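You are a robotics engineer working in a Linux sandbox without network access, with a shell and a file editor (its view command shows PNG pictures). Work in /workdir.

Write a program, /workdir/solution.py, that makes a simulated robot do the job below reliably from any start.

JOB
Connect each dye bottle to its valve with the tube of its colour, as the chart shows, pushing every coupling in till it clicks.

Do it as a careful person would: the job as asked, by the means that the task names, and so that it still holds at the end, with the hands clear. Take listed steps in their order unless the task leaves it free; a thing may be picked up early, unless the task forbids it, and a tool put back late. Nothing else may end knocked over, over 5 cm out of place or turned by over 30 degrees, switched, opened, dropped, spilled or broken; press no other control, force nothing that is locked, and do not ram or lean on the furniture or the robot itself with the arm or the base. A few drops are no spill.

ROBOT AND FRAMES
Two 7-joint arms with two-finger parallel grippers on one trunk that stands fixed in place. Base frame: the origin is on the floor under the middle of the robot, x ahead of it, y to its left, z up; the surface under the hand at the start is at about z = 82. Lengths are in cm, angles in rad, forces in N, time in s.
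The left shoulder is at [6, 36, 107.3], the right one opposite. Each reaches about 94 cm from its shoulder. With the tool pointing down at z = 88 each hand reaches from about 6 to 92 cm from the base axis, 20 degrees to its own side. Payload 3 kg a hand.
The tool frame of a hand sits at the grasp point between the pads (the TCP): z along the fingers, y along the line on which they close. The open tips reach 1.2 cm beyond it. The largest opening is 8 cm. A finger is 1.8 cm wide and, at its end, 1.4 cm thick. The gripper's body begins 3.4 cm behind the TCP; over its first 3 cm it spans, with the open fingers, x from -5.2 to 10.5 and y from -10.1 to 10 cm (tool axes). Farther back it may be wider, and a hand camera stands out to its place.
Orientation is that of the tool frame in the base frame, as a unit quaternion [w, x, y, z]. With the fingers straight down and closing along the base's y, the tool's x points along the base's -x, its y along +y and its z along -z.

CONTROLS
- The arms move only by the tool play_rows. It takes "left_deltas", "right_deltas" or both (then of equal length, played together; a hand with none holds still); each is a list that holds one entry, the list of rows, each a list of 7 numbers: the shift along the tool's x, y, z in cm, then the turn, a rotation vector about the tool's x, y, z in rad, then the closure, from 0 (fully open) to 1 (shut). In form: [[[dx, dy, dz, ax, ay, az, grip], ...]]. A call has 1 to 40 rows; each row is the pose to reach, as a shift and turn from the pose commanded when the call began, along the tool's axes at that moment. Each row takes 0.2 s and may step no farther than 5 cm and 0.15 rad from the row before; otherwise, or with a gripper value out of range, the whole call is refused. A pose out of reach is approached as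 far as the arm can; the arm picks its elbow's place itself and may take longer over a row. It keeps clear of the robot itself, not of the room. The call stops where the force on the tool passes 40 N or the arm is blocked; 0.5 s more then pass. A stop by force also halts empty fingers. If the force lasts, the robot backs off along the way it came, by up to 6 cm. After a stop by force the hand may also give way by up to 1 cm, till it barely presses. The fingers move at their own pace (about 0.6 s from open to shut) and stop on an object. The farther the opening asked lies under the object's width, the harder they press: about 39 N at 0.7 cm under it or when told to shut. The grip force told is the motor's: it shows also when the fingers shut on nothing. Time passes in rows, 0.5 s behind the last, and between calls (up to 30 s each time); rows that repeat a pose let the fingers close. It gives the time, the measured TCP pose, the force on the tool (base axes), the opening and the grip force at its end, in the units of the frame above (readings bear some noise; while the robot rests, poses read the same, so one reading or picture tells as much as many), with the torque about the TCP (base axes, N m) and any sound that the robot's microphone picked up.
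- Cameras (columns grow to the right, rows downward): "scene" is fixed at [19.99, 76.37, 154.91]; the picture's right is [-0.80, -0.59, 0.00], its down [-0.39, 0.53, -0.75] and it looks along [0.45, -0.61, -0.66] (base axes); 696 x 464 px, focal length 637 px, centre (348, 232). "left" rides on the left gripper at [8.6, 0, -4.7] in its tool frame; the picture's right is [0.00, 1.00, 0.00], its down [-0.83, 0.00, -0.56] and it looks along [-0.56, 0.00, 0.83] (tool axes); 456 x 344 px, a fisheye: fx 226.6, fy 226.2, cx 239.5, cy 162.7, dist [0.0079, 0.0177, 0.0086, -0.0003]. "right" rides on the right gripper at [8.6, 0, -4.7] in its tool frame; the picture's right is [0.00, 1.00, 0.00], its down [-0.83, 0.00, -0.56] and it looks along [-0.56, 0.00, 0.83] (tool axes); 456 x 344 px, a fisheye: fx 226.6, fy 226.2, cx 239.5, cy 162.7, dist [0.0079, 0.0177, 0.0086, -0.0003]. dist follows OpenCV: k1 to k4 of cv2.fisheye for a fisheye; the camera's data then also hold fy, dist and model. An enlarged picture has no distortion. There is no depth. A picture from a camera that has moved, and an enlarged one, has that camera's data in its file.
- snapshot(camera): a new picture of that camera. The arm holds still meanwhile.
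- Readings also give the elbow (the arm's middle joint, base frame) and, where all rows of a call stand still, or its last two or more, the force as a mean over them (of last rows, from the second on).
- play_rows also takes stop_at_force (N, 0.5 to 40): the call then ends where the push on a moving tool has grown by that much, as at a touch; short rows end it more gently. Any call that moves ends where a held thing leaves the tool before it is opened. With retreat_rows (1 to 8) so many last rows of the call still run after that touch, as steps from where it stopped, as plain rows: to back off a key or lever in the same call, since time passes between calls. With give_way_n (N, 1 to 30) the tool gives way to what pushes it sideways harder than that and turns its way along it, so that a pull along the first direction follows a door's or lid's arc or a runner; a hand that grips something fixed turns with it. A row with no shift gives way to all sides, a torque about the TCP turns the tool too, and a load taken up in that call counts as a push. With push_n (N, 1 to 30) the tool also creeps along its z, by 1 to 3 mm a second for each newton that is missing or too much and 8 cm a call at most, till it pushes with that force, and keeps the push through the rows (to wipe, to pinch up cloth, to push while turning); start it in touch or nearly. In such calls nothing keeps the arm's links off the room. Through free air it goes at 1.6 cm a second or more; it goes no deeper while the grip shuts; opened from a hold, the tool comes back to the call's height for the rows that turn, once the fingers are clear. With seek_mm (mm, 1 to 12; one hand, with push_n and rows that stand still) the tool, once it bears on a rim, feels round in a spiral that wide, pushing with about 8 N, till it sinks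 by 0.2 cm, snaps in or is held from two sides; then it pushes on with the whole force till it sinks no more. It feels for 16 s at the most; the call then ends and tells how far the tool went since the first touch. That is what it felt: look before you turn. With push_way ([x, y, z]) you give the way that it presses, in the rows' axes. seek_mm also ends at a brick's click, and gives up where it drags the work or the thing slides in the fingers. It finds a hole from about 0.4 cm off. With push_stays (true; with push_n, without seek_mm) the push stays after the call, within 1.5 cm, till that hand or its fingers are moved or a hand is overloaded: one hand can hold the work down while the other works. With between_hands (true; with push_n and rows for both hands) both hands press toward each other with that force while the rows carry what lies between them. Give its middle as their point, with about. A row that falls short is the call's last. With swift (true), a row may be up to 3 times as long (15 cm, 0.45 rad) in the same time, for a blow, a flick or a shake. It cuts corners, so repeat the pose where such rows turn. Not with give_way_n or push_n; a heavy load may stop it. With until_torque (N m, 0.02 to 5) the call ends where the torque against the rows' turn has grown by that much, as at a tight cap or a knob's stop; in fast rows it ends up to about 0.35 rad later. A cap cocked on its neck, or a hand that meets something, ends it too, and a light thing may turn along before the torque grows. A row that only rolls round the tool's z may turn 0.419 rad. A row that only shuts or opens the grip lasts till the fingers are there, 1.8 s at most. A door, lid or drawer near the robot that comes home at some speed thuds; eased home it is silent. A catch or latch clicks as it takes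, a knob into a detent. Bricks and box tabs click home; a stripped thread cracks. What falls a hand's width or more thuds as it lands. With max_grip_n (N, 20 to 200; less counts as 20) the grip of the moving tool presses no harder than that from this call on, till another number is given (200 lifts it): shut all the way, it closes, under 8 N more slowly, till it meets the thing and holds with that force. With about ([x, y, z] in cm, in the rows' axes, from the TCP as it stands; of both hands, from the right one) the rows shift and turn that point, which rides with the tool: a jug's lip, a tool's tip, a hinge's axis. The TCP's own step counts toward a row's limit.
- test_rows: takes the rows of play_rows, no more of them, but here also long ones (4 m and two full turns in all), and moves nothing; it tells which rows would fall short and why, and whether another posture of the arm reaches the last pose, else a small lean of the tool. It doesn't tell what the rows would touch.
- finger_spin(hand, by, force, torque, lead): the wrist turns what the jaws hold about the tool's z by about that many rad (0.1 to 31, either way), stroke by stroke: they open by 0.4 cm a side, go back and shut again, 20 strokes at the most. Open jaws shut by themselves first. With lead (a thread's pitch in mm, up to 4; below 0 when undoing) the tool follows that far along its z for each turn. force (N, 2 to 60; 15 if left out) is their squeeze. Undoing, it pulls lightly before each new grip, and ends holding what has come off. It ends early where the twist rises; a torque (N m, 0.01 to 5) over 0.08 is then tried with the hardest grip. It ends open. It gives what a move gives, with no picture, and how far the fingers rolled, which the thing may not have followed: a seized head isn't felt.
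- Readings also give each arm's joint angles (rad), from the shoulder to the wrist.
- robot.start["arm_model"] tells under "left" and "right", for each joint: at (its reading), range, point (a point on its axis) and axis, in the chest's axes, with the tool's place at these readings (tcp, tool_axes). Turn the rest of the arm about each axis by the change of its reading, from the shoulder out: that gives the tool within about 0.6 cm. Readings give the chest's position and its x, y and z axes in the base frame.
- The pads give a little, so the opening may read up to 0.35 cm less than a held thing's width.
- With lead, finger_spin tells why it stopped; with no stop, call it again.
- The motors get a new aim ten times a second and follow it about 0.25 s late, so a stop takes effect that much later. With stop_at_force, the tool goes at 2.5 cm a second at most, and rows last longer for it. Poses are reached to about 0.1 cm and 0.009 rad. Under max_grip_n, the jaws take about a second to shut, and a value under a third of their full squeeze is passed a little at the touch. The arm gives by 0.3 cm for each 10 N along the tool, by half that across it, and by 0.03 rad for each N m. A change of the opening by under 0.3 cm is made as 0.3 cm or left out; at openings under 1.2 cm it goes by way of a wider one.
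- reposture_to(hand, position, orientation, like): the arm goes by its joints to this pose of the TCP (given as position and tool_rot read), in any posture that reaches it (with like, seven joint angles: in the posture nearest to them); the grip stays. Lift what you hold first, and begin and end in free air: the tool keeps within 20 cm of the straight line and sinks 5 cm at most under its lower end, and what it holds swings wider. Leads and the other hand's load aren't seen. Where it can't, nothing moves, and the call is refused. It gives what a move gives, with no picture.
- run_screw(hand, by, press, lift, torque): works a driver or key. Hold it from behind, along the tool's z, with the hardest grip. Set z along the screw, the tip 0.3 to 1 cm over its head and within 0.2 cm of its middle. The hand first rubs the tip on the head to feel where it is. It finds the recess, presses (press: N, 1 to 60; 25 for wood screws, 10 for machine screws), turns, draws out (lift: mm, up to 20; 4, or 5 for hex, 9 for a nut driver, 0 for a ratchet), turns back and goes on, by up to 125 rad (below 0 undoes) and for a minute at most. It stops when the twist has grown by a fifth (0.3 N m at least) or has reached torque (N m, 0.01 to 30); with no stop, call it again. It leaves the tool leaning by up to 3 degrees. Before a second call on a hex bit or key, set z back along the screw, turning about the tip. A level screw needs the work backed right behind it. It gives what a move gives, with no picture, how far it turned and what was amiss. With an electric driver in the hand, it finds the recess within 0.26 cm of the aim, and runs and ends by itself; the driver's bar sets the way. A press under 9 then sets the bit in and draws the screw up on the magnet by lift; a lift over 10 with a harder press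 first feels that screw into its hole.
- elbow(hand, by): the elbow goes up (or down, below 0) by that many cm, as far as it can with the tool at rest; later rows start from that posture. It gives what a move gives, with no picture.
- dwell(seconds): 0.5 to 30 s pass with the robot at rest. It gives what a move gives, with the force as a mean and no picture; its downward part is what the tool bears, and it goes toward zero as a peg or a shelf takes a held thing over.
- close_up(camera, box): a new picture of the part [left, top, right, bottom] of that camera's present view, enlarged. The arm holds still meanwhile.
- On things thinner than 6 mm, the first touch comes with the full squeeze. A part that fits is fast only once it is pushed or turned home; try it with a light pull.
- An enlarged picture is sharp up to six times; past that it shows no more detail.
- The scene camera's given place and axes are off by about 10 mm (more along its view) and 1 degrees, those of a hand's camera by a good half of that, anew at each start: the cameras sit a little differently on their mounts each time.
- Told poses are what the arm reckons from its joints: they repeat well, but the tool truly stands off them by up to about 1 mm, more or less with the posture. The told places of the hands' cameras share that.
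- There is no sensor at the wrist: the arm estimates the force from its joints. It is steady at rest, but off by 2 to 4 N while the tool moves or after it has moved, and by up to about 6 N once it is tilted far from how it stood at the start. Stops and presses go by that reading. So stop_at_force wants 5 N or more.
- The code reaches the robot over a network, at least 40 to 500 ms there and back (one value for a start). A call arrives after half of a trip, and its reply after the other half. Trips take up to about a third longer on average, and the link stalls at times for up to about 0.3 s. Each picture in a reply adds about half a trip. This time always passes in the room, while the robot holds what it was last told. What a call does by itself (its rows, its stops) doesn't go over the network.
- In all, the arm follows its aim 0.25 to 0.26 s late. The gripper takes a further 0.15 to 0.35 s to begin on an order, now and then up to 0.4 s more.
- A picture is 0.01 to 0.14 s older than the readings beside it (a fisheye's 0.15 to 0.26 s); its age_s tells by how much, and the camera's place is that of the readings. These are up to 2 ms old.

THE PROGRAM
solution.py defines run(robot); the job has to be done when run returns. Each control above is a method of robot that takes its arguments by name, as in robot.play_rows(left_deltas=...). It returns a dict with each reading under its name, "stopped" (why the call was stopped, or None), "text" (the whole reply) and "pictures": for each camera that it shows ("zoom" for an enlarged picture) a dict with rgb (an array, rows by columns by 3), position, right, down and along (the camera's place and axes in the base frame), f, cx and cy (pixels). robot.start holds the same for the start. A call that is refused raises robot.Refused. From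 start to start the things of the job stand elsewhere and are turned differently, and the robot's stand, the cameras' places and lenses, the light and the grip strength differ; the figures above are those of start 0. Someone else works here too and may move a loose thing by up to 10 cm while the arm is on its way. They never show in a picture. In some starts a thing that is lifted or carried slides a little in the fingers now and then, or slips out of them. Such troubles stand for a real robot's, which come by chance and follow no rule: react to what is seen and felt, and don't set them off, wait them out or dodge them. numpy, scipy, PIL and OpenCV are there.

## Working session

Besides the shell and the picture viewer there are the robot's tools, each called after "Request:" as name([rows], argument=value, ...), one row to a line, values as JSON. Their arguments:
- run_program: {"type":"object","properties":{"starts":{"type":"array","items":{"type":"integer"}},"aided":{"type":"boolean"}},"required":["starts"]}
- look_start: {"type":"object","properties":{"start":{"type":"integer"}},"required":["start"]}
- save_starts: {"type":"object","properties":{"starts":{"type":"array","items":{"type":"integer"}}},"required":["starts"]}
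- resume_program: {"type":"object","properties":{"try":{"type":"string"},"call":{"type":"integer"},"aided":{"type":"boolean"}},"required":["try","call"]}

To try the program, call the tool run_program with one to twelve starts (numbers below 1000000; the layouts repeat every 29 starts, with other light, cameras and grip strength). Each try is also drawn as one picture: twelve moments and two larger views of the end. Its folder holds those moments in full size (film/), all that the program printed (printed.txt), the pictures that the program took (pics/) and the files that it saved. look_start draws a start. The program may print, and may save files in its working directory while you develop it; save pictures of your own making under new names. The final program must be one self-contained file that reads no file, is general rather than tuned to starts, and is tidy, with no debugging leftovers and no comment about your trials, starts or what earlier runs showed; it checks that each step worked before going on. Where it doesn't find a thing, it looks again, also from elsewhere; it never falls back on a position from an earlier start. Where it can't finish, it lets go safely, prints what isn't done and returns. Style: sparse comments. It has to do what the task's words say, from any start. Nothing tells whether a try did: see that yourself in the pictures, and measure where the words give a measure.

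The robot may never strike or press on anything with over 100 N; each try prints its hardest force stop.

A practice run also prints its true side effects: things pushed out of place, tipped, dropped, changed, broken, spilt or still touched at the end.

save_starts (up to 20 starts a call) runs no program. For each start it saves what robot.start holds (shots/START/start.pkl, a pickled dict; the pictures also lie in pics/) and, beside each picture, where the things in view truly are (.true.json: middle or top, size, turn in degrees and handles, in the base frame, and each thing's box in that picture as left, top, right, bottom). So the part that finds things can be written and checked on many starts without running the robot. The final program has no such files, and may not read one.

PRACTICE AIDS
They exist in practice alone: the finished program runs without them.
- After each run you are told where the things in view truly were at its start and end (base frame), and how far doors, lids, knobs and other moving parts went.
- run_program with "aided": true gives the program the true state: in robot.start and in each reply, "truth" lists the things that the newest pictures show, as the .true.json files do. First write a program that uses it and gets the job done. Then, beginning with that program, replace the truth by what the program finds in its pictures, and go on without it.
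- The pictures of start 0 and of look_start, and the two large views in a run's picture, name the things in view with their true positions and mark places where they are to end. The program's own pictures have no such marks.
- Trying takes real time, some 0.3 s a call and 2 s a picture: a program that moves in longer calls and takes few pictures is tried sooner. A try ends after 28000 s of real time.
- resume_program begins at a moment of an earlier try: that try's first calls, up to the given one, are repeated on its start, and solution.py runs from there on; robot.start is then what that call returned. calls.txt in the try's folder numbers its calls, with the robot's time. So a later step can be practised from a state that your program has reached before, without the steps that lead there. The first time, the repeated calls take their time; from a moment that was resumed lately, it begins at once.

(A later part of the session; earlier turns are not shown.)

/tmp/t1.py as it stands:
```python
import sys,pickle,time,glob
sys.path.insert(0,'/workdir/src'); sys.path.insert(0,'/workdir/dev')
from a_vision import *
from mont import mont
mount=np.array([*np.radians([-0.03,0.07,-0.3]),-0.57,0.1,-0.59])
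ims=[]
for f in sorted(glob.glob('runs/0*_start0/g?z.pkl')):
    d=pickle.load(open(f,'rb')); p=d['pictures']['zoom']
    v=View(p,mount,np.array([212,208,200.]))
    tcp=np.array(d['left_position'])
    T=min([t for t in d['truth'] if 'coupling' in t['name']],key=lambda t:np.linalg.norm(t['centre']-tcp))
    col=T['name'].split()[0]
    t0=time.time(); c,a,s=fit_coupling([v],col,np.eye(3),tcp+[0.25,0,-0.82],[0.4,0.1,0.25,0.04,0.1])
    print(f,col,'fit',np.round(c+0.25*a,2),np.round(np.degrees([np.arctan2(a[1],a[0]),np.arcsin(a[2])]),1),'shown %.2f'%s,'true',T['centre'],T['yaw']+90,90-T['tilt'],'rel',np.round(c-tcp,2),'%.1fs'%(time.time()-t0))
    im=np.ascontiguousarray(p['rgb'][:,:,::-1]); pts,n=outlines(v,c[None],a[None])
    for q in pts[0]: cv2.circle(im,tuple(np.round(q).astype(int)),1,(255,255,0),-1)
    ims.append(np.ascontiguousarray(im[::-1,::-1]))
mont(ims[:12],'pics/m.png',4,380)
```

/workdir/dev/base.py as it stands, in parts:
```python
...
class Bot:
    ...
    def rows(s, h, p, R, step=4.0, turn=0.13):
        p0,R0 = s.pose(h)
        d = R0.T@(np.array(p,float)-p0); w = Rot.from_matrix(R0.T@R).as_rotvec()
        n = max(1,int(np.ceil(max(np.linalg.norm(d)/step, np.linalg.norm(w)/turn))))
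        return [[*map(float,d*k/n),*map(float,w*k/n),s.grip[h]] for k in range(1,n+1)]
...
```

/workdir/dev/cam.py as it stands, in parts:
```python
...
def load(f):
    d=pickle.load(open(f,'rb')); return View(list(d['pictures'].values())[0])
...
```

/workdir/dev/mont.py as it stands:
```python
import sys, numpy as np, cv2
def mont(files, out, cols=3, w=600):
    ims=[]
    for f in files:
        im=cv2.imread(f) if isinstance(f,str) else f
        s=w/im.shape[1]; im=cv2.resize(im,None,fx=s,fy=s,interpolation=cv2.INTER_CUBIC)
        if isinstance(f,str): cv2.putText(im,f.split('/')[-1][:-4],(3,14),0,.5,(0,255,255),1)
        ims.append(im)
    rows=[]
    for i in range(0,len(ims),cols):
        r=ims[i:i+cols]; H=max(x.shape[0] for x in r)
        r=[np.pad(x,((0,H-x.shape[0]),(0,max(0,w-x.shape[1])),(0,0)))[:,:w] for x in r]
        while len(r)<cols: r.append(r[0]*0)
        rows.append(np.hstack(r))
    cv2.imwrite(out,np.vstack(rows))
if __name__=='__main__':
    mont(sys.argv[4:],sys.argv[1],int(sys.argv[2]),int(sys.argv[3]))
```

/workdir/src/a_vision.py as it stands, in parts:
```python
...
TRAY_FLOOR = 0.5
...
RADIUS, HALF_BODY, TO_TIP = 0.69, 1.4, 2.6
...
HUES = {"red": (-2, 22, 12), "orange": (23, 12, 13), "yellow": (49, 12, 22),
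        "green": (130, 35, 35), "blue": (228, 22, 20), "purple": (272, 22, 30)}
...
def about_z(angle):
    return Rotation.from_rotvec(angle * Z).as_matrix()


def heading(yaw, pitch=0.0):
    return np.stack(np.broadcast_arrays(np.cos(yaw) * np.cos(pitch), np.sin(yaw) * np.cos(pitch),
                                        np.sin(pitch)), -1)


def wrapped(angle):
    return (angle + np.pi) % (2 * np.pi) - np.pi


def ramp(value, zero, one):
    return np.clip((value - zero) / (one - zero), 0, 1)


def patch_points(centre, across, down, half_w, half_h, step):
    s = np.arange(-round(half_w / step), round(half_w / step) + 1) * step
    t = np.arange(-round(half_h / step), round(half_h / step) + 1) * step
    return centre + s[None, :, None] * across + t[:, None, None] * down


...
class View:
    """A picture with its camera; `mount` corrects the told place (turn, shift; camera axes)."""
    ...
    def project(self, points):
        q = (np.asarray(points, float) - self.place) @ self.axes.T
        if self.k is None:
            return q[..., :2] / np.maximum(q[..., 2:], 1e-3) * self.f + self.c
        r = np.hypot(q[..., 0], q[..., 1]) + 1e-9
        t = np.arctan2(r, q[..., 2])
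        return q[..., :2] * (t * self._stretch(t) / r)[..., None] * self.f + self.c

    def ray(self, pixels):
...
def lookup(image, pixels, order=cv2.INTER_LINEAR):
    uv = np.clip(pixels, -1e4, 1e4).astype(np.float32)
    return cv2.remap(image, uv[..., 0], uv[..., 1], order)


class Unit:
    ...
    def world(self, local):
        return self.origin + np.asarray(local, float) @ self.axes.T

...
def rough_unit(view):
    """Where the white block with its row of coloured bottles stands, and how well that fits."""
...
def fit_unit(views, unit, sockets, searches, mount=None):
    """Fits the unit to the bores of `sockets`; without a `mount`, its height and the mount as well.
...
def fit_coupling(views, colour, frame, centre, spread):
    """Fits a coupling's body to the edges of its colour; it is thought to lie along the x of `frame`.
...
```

View /workdir/pics/m.png

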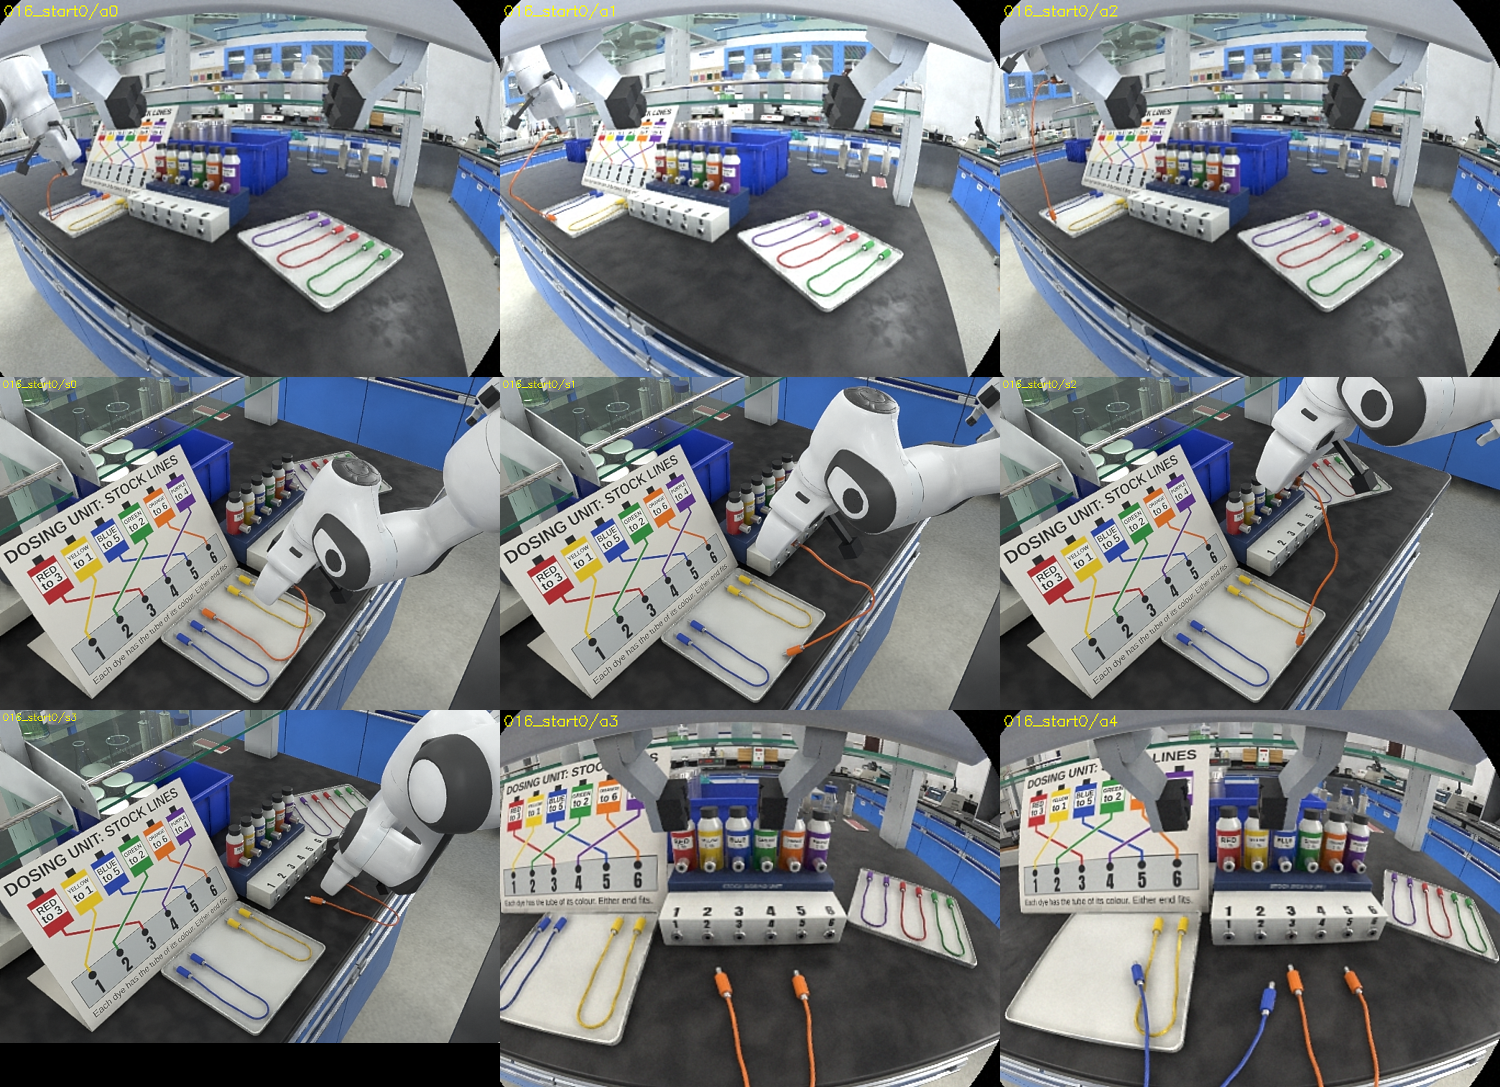

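```bash
cd /workdir; sed -i "s/    v=View(p,mount/    if 'left_position' not in d: continue\n    v=View(p,mount/" /tmp/t1.py; python /tmp/t1.py
```

```text
runs/008_start0/g1z.pkl yellow fit [55.93 12.38 84.84] [ 0.4 -1.6] shown 0.81 true [56.3, 12.4, 84.6] 0.0 0 rel [-0.27 -0.02 -1.02] 0.1s
runs/008_start0/g2z.pkl yellow fit [58.12 12.55 84.96] [1. 4.] shown 0.88 true [58.5, 12.6, 84.5] 0.0 -2 rel [-0.3  -0.02 -0.95] 0.1s
runs/009_start0/g2z.pkl yellow fit [57.51 12.47 84.93] [0.4 5.7] shown 0.88 true [57.9, 12.5, 84.5] 0.0 -3 rel [-0.35 -0.05 -0.88] 0.1s
runs/010_start0/g2z.pkl yellow fit [59.01 12.6  84.94] [0.7 3.7] shown 0.86 true [59.3, 12.6, 84.6] 0.0 -1 rel [-0.76  0.01 -0.91] 0.1s
runs/011_start0/g0z.pkl yellow fit [63.22 23.52 83.49] [ 0.7 -1.4] shown 0.79 true [63.5, 23.5, 83.2] 0.0 0 rel [-0.2  -0.03 -0.97] 0.1s
runs/011_start0/g1z.pkl yellow fit [55.56  4.14 84.63] [0. 0.] shown 0.00 true [63.3, 19.5, 83.2] 1.0 0 rel [ 0.25  0.   -0.82] 0.1s
runs/013_start0/g0z.pkl orange fit [63.35 27.46 83.45] [-0.  -0.5] shown 0.80 true [63.6, 27.5, 83.2] 0.0 0 rel [ 0.04 -0.02 -0.61] 0.1s
runs/013_start0/g1z.pkl orange fit [55.19  4.05 84.96] [ 0.6 -1.4] shown 0.85 true [55.5, 4.1, 84.7] 0.0 0 rel [-0.07 -0.03 -0.54] 0.1s
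runs/014_start0/g2z.pkl orange fit [57.75  4.05 84.95] [ 1.4 -0.4] shown 0.83 true [58.2, 4.1, 84.6] 1.0 1 rel [-0.18 -0.02 -0.47] 0.1s
runs/015_start0/g2z.pkl orange fit [56.29  4.11 85.06] [ 0.2 -1.5] shown 0.81 true [56.6, 4.1, 84.8] 0.0 0 rel [-0.24  0.   -0.5 ] 0.1s
```

View /workdir/pics/m.png

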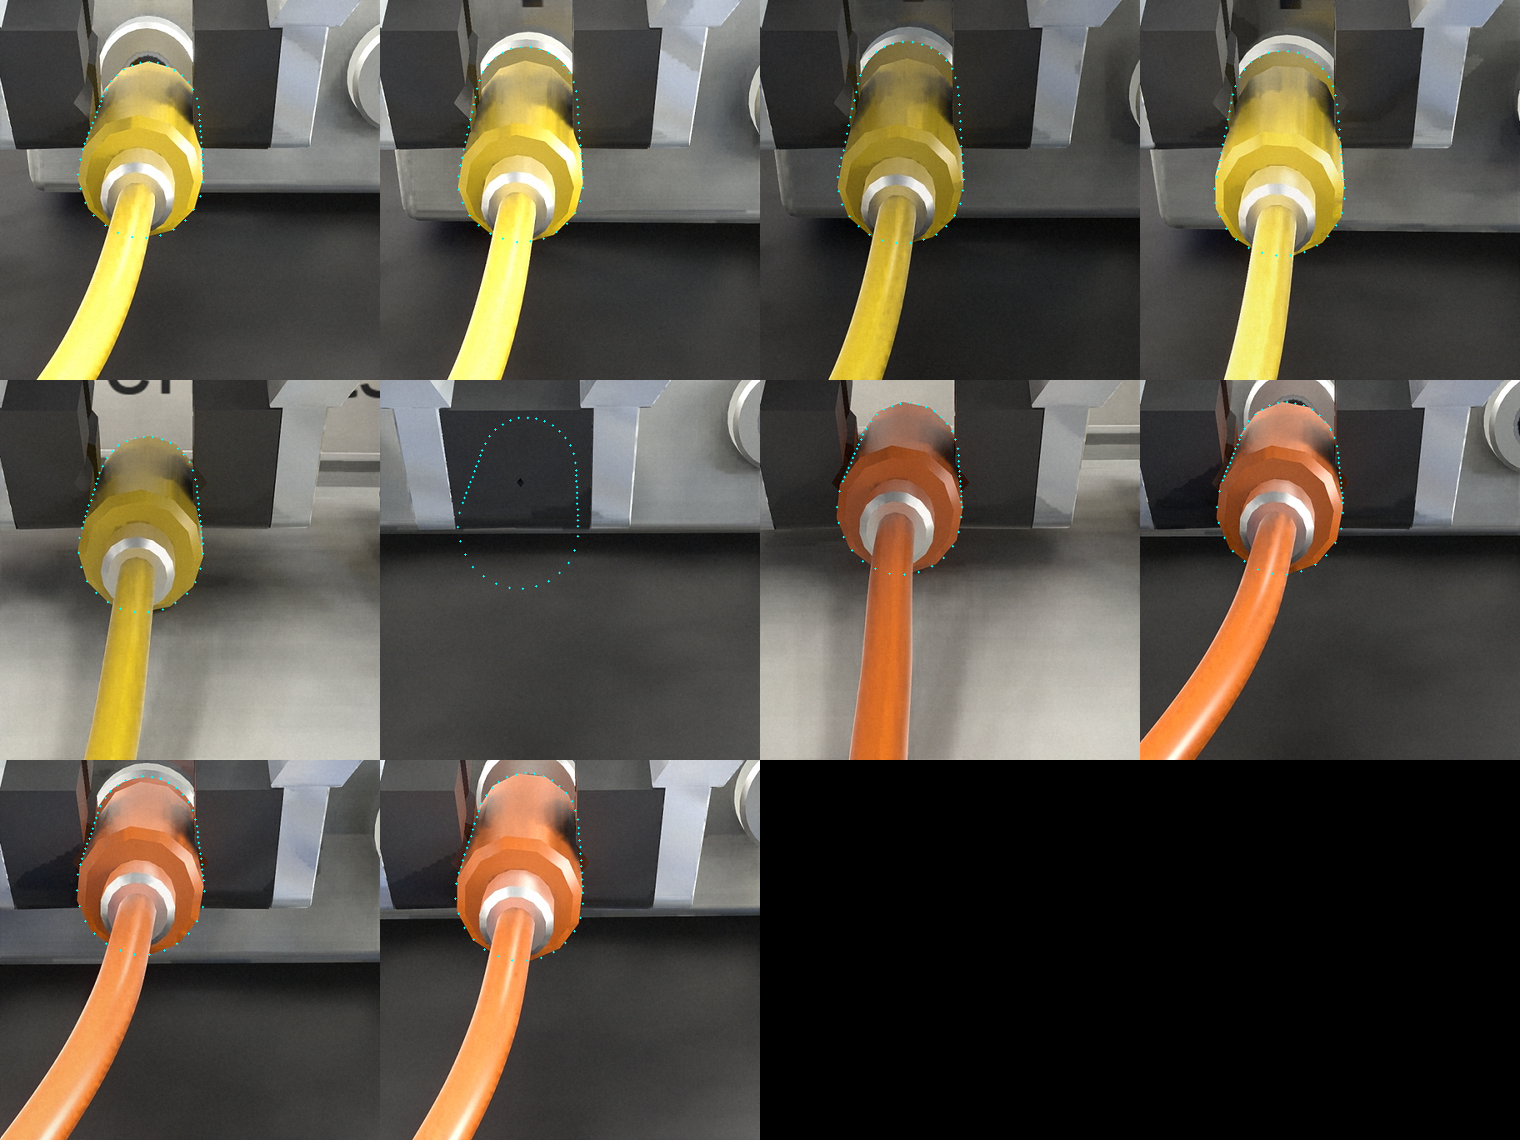

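```bash
cd /workdir; cat > /tmp/t2.py <<'EOF'
import sys,pickle,time,glob
sys.path.insert(0,'/workdir/src'); sys.path.insert(0,'/workdir/dev')
from a_vision import *
np.set_printoptions(suppress=True,linewidth=200)
def pic(f): return list(pickle.load(open(f,'rb'))['pictures'].values())[0]
M={}
for s in (0,2,13,18,24,27):
    for h in ('left','right'):
        vs=[View(pic(f'runs/006_start{s}/{h}_{k}.pkl')) for k in ('ov',0,1,2,3,4,5)]
        u,sc=rough_unit(vs[0]); t0=time.time()
        u,m,seen=fit_unit(vs,u,range(12),(1.3,0.9,0.5,0.4))
        print(s,h,np.round(u.origin,2),round(np.degrees(u.yaw),2),np.round(np.degrees(m[:3]),2),np.round(m[3:],2),len(seen),'%.1fs'%(time.time()-t0))
        M[s,h]=(u,m)
pickle.dump(M,open('/tmp/M.pkl','wb'))
EOF
python /tmp/t2.py
```

```text
0 left [59.23  1.99 84.74] 0.1 [-0.04  0.07 -0.3 ] [-0.57  0.12 -0.57] 83 0.7s
0 right [59.4   2.03 84.56] -0.07 [ 0.16 -0.09 -0.14] [-0.04  0.31 -0.18] 82 0.8s
2 left [65.8  -8.66 84.64] 0.65 [ 0.23 -0.04  0.  ] [-0.19  0.05 -0.17] 80 0.7s
2 right [65.86 -8.58 84.61] 0.49 [ 0.5   0.21 -0.11] [ 0.28 -0.59 -1.35] 80 0.7s
13 left [49.16  6.86 84.61] -0.11 [ 0.33  0.47 -0.14] [ 0.32  0.09 -0.63] 78 0.8s
13 right [49.14  6.9  84.64] -0.15 [ 0.66 -0.14 -0.5 ] [ 0.45 -0.1  -0.9 ] 79 0.8s
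18 left [ 69.12 -12.94  84.58] -0.01 [-0.07  0.19  0.54] [ 0.06 -0.71  0.12] 82 0.8s
18 right [ 69.07 -12.95  84.61] -0.05 [ 1.16 -0.05  0.24] [-0.07 -0.01 -1.45] 80 0.8s
24 left [54.21 -8.08 84.72] 0.02 [ 0.08  0.4  -0.13] [0.36 0.51 0.4 ] 80 0.8s
24 right [54.32 -8.17 84.44] 0.22 [-0.38 -0.77  0.21] [-0.67 -0.21  0.46] 81 0.8s
27 left [67.46 -3.35 84.71] -0.43 [ 0.49 -0.08 -0.19] [0.14 0.29 0.85] 82 0.7s
27 right [67.53 -3.41 84.64] -0.58 [0.8  0.08 0.16] [-0.68 -0.17  1.92] 83 0.8s
```

```bash
cd /workdir; sed -i 's/^RADIUS, HALF_BODY, TO_TIP = .*/RADIUS, HALF_BODY, TO_TIP = 0.71, 1.32, 2.6/' src/a_vision.py
cat >> src/a_vision.py <<'EOF'


def box_corners(low, high):
    return np.array(list(itertools.product(*zip(low, high))), float)


class Ground:
    """The bench seen from above in one picture, less what the `solids` (sets of corners) hide."""

    STEP = 0.15

    def __init__(self, view, unit, solids):
        self.view, self.unit, self.level = view, unit, unit.bench + RADIUS + TRAY_FLOOR / 2
        self.free = np.ones(view.image.shape[:2], np.float32)
        share = np.linspace(0, 1, 7)[:, None]
        for corners in solids:
            pixels = view.project(corners)
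            for three in itertools.combinations(corners, 3):
                if len(corners) > 4 and len({tuple(p) for p in three}) < 3:
                    continue
                border = np.vstack([a + share * (b - a) for a, b in zip(three, np.roll(three, 1, 0))])
                cv2.fillPoly(self.free, [np.round(view.project(border)).astype(np.int32)], 0)
        centre = np.array([unit.origin[0] + 3, view.place[1], self.level])
        self.points = patch_points(centre, Y, X, 42, 33, self.STEP)
        self.pixels = view.project(self.points)
        self.seen = lookup(self.free, self.pixels) > 0.9
        self.tints = {colour: lookup(view.tint(colour) * self.free, self.pixels) for colour in HUES}

    def at(self, image, points):
        cells = (np.asarray(points)[..., 1::-1] - self.points[0, 0, 1::-1]) / self.STEP
        return lookup(image.astype(np.float32), cells.reshape(-1, cells.shape[-2], 2)).reshape(cells.shape[:-1])

    def couplings(self, colour):
        """The couplings of that colour that lie about, as (middle, axis towards the stem)."""
        tint = self.tints[colour]
        thick = cv2.morphologyEx(tint, cv2.MORPH_OPEN, cv2.getStructuringElement(cv2.MORPH_ELLIPSE, (7, 7)))
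        thick = cv2.GaussianBlur(thick, (0, 0), 3)
        peaks = np.argwhere((thick == cv2.dilate(thick, np.ones((9, 9)))) & (thick > 0.1))
        found = []
        for i, j in sorted(peaks, key=lambda p: -thick[tuple(p)])[:8]:
            if any(np.linalg.norm((self.points[i, j] - middle)[:2]) < 1.2 for middle, _ in found):
                continue
            centre, yaw = self._likeliest(tint / tint[i - 2:i + 3, j - 2:j + 3].mean(), self.points[i, j])
            middle, axis, shown = fit_coupling([self.view], colour, about_z(yaw), centre,
                                               [0.4, 0.3, 0.15, 0.2, 0.05])
            if shown > 0.6 and self._tube_behind(tint, middle, axis) > 0.06:
                found.append((middle, axis))
        return found

    def _likeliest(self, tint, near):
        yaws = np.radians(np.arange(0, 360, 10))
        axes, sides = heading(yaws)[:, None], heading(yaws + np.pi / 2)[:, None]
        tint = np.minimum(tint, 1)

        def mean(centre, along, across):
            a, b = (m.reshape(-1, 1) for m in np.meshgrid(along, across))
            return self.at(tint, centre + a * axes + b * sides).mean(1)

        best = (-9, None, None)
        for shift in itertools.product((-0.6, -0.3, 0, 0.3, 0.6), repeat=2):
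            centre, length = near + [*shift, 0], np.linspace(-1.15, 1.15, 7)
            score = mean(centre, length, (-0.45, 0, 0.45)) - 0.7 * mean(centre, length, (-1.15, 1.15))
            if score.max() > best[0]:
                best = (score.max(), centre, yaws[score.argmax()])
        _, centre, yaw = best
        flipped = self._tube_behind(tint, centre, -heading(yaw)) > self._tube_behind(tint, centre, heading(yaw))
        return centre, yaw + np.pi * flipped

    def _tube_behind(self, tint, middle, axis):
        back, swing = np.meshgrid(np.linspace(2.5, 4.0, 6), np.linspace(-0.3, 0.3, 13), indexing="ij")
        points = middle - back[..., None] * heading(np.arctan2(axis[1], axis[0]) + swing)
        return self.at(tint, points).max(1).mean()
EOF
cat > /tmp/t3.py <<'EOF'
import sys,pickle,time,glob
sys.path.insert(0,'/workdir/src'); sys.path.insert(0,'/workdir/dev')
from a_vision import *
from mont import mont
np.set_printoptions(suppress=True,linewidth=200)
M=pickle.load(open('/tmp/M.pkl','rb')); ims=[]
for s in (0,2,13,18,24,27):
    for h in ('left','right'):
        d=pickle.load(open(f'runs/006_start{s}/tray_{h}.pkl','rb')); u,m=M[s,h]
        v=View(d['pictures'][h],m); t0=time.time()
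        g=Ground(v,u,[u.world(box_corners((0,-13.3,-2.6),(8,13.3,2.9))),u.world(box_corners((8,-13.3,-2.6),(17.5,13.3,14)))])
        im=np.ascontiguousarray((np.clip(lookup(v.image,g.pixels),0,1.15)*220*(0.4+0.6*g.seen[...,None])).astype(np.uint8)[...,::-1])
        out=[]
        for c in HUES:
            for p,a in g.couplings(c):
                T=[t for t in d['truth'] if t['name']==c+' coupling']
                cell=lambda q:tuple(np.round((q[1::-1]-g.points[0,0,1::-1])/g.STEP).astype(int).tolist())
                cv2.arrowedLine(im,cell(p),cell(p+4*a),(255,255,0),1)
                if not T: out.append(c[0]+'?'); continue
                t=min(T,key=lambda t:np.linalg.norm(t['centre']-p))
                out.append('%s%s %d'%(c[0],np.round(p+0.25*a-t['centre'],1),np.degrees(wrapped(np.arctan2(a[1],a[0])-np.radians(t['yaw']+90)))))
        print(s,h,'%.1fs'%(time.time()-t0),' '.join(out)); ims.append(np.ascontiguousarray(im[::-1,::-1]))
mont(ims,'pics/m.png',4,400)
EOF
python /tmp/t3.py
```

```text
0 left 3.7s r[10.7 37.9  0.3] 176 r[16.3 30.3 -0.1] -46 r[ 8.8 34.9 -0.2] -14 r[17.1 34.  -0.1] -1 r[14.6 77.1 -0.1] 77 o[ 0.6 -0.1 -0.2] 0 o[ 0.5 -0.1 -0.1] -2 o[ 31.3 -10.   -0.1] 15 o[ 28.1 -10.7  -0.1] 14 o[ 25.9 -11.3  -0.2] 13 o[ 22.5 -11.2  -0.1] 167 y[ 0.5 -0.2 -0.1] -3 y[ 0.5 -0.1 -0.1] 0 y[ 20.4 -23.   -0.1] -38 y[31.  34.7 -0.1] -9 y[22.2 35.2 -0.1] -162 y[ 24.2 -21.7  -0.1] -29 g[23.7 84.1 -0.2] 0 g[19.  88.  -0.2] 0 b[ 0.5 -0.  -0.2] 0 b[ 0.5  0.1 -0.2] 1 b[31.1 -5.1 -0.2] 37 b[ 24.6 -10.5  -0.2] -151 p? p? p?
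0 right 2.2s r[ 0.7 -0.1 -0.3] 10 r[ 0.6 -0.1 -0.3] 3 o[  16.8 -102.2   -0.2] -62 o[ 16.  -24.5  -0. ] -162 y[  5.8 -96.5  -0.1] -53 p? p?/workdir/src/a_vision.py:341: RuntimeWarning: Mean of empty slice.
  centre, yaw = self._likeliest(tint / tint[i - 2:i + 3, j - 2:j + 3].mean(), self.points[i, j])
numpy/_core/_methods.py:144: RuntimeWarning: invalid value encountered in divide
  ret = ret.dtype.type(ret / rcount)
AttributeError: 'NoneType' object has no attribute 'cos'

The above exception was the direct cause of the following exception:

Traceback (most recent call last):
  File "/tmp/t3.py", line 15, in <module>
    for p,a in g.couplings(c):
               ~~~~~~~~~~~^^^
  File "/workdir/src/a_vision.py", line 341, in couplings
    centre, yaw = self._likeliest(tint / tint[i - 2:i + 3, j - 2:j + 3].mean(), self.points[i, j])
                  ~~~~~~~~~~~~~~~^^^^^^^^^^^^^^^^^^^^^^^^^^^^^^^^^^^^^^^^^^^^^^^^^^^^^^^^^^^^^^^^^
  File "/workdir/src/a_vision.py", line 364, in _likeliest
    flipped = self._tube_behind(tint, centre, -heading(yaw)) > self._tube_behind(tint, centre, heading(yaw))
                                               ~~~~~~~^^^^^
  File "/workdir/src/a_vision.py", line 35, in heading
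    return np.stack(np.broadcast_arrays(np.cos(yaw) * np.cos(pitch), np.sin(yaw) * np.cos(pitch),
                                        ~~~~~~^^^^^
TypeError: loop of ufunc does not support argument 0 of type NoneType which has no callable cos method
```

```bash
cd /workdir; cat > /tmp/t4.py <<'EOF'
import sys,pickle,time,glob
sys.path.insert(0,'/workdir/src'); sys.path.insert(0,'/workdir/dev')
from a_vision import *
from mont import mont
np.set_printoptions(suppress=True,linewidth=200)
M=pickle.load(open('/tmp/M.pkl','rb')); ims=[]
u,m=M[0,'left']
def V(s,n): return View(pickle.load(open(f'runs/006_start{s}/{n}.pkl','rb'))['pictures']['left'],M[s,'left'][1])
def tri(vs,px):
    A=np.zeros((3,3));b=np.zeros(3)
    for v,p in zip(vs,px):
        r=v.ray(np.array([455-p[0],343-p[1]],float));P=np.eye(3)-np.outer(r,r);A+=P;b+=P@v.place
    return np.linalg.solve(A,b)
vs=[V(0,'chart'),V(0,'tray_left'),V(0,'left_ov')]
for n,px in dict(d1=[(97,201),(130,163),(22,161)],d6=[(306,201),(284,161),(127,156)],bl=[(73,250),(110,202),(16,191)],br=[(334,251),(308,199),(145,190)],tl=[(78,75),(108,60),(14,85)]).items():
    print(n,np.round(tri(vs,px),1))
up=np.array([np.sin(.6),0,np.cos(.6)])
for s in (0,2,13,18,24,27):
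    v=V(s,'chart'); im=np.ascontiguousarray((np.clip(v.image,0,1.15)*220).astype(np.uint8)[::-1,::-1,::-1]); ims.append(im)
mont(ims,'pics/m.png',3,500)
EOF
python /tmp/t4.py
```

```text
d1 [69.6 51.6 91.1]
d6 [71.4 21.5 90. ]
bl [67.1 57.6 83.1]
br [66.1 17.1 84.6]
tl [ 82.8  58.5 108.7]
```

View /workdir/pics/m.png

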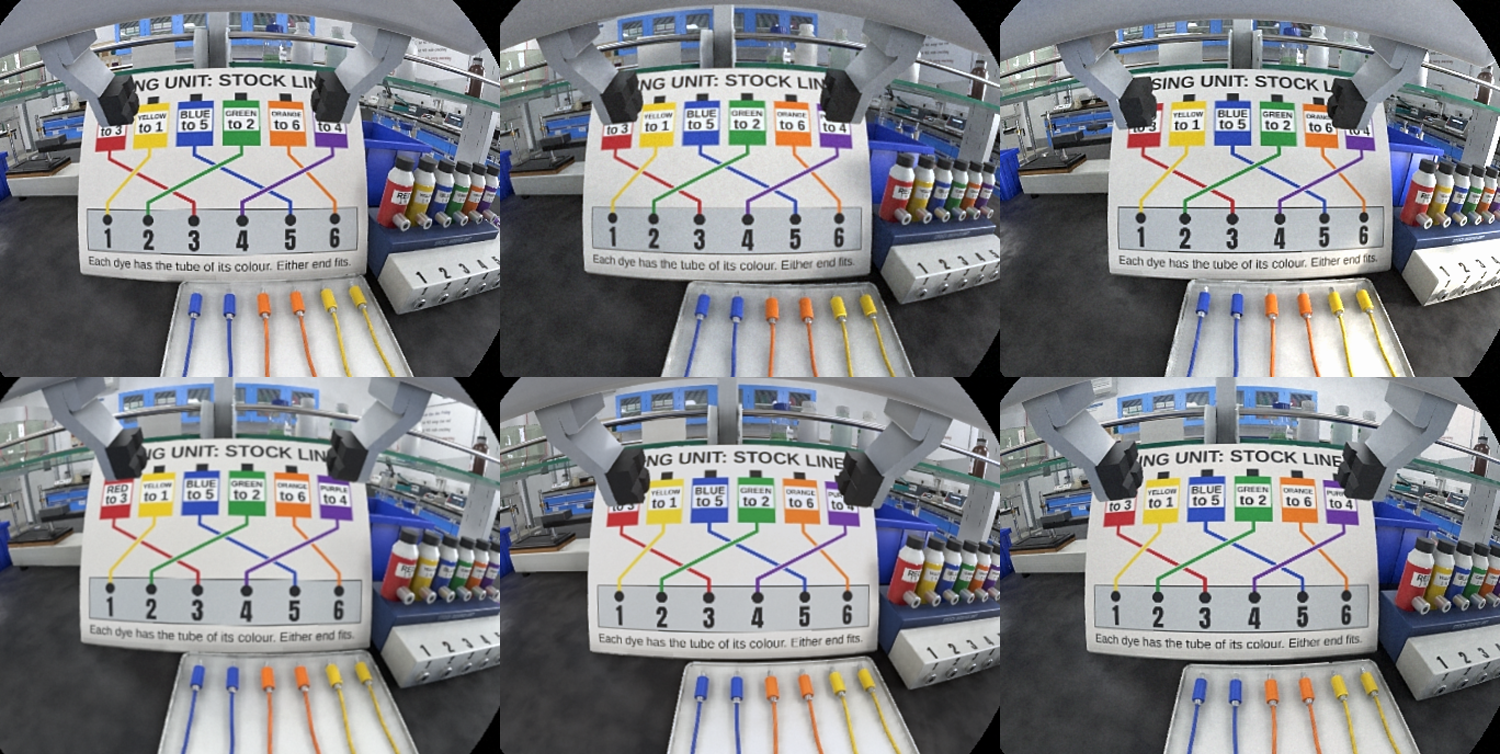

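```bash
cd /workdir; cat > /tmp/t5.py <<'EOF'
exec(open('/tmp/t4.py').read().split("vs=[")[0])
def dots(view):
    grey=view.image.max(2)
    out=[]
    best=np.zeros_like(grey)
    for r in (2.5,3.5,4.5,6):
        n=int(np.ceil(1.7*r)); d=np.hypot(*np.mgrid[-n:n+1,-n:n+1])
        s=cv2.matchTemplate(cv2.copyMakeBorder(grey,n,n,n,n,cv2.BORDER_REPLICATE),ramp(d,r-1,r+1).astype(np.float32),cv2.TM_CCOEFF_NORMED)
        best=np.maximum(best,s)
    pk=np.argwhere((best==cv2.dilate(best,np.ones((7,7))))&(best>0.75)&(grey<0.45))
    return pk[:,::-1].astype(float),best[tuple(pk.T)]
for s in (0,13,24):
    vs=[V(s,'chart'),V(s,'tray_left')]; rows=[]
    for v in vs:
        p,sc=dots(v)
        im=np.ascontiguousarray((np.clip(v.image,0,1.15)*220).astype(np.uint8)[:,:,::-1])
        for q in p: cv2.circle(im,tuple(q.astype(int).tolist()),8,(255,0,255),1)
        ims.append(np.ascontiguousarray(im[::-1,::-1]))
        up=np.array([455,343])-p
        rows.append(up)
        print(s,np.round(up[np.argsort(-sc)[:8]]).tolist(),np.round(np.sort(sc)[::-1][:10],2))
    if s==0:
        for guess in ([(97,201),(130,163)],[(176,203),(190,163)],[(306,201),(284,161)]):
            px=[r[np.linalg.norm(r-g,axis=1).argmin()] for r,g in zip(rows,guess)]
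            print(px,tri(vs,px))
mont(ims,'pics/m.png',3,500)
EOF
python /tmp/t5.py
```

```text
0 [[305.0, 199.0], [98.0, 200.0], [176.0, 201.0], [135.0, 201.0], [264.0, 200.0], [221.0, 201.0], [139.0, 91.0], [260.0, 88.0]] [0.98 0.96 0.93 0.92 0.91 0.88 0.87 0.86 0.81 0.78]
0 [[285.0, 162.0], [191.0, 162.0], [223.0, 162.0], [130.0, 163.0], [255.0, 162.0], [160.0, 162.0], [254.0, 77.0], [160.0, 79.0]] [0.98 0.97 0.96 0.95 0.94 0.93 0.87 0.87 0.86 0.82]
[array([ 98., 200.]), array([130., 163.])] [72.8040537  53.27200126 89.11701082]
[array([176., 201.]), array([191., 162.])] [71.36567644 40.06239689 90.06135317]
[array([305., 199.]), array([285., 162.])] [72.09389362 21.19231944 89.62319   ]
13 [[128.0, 198.0], [331.0, 198.0], [295.0, 198.0], [255.0, 199.0], [168.0, 199.0], [211.0, 199.0], [172.0, 89.0], [290.0, 92.0]] [0.97 0.93 0.93 0.91 0.9  0.89 0.85 0.84 0.81 0.76]
13 [[199.0, 198.0], [161.0, 198.0], [238.0, 198.0], [94.0, 197.0], [126.0, 198.0], [276.0, 198.0], [238.0, 93.0], [160.0, 94.0]] [0.93 0.92 0.92 0.92 0.9  0.89 0.86 0.84 0.82 0.79]
24 [[316.0, 199.0], [108.0, 200.0], [147.0, 200.0], [278.0, 200.0], [190.0, 201.0], [234.0, 201.0], [152.0, 90.0], [273.0, 90.0]] [0.97 0.96 0.94 0.93 0.93 0.9  0.88 0.87 0.85 0.84]
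24 [[343.0, 180.0], [315.0, 180.0], [283.0, 180.0], [249.0, 180.0], [177.0, 180.0], [105.0, 18.0], [213.0, 180.0], [214.0, 82.0]] [0.96 0.95 0.94 0.93 0.92 0.91 0.91 0.88 0.86 0.85]
```

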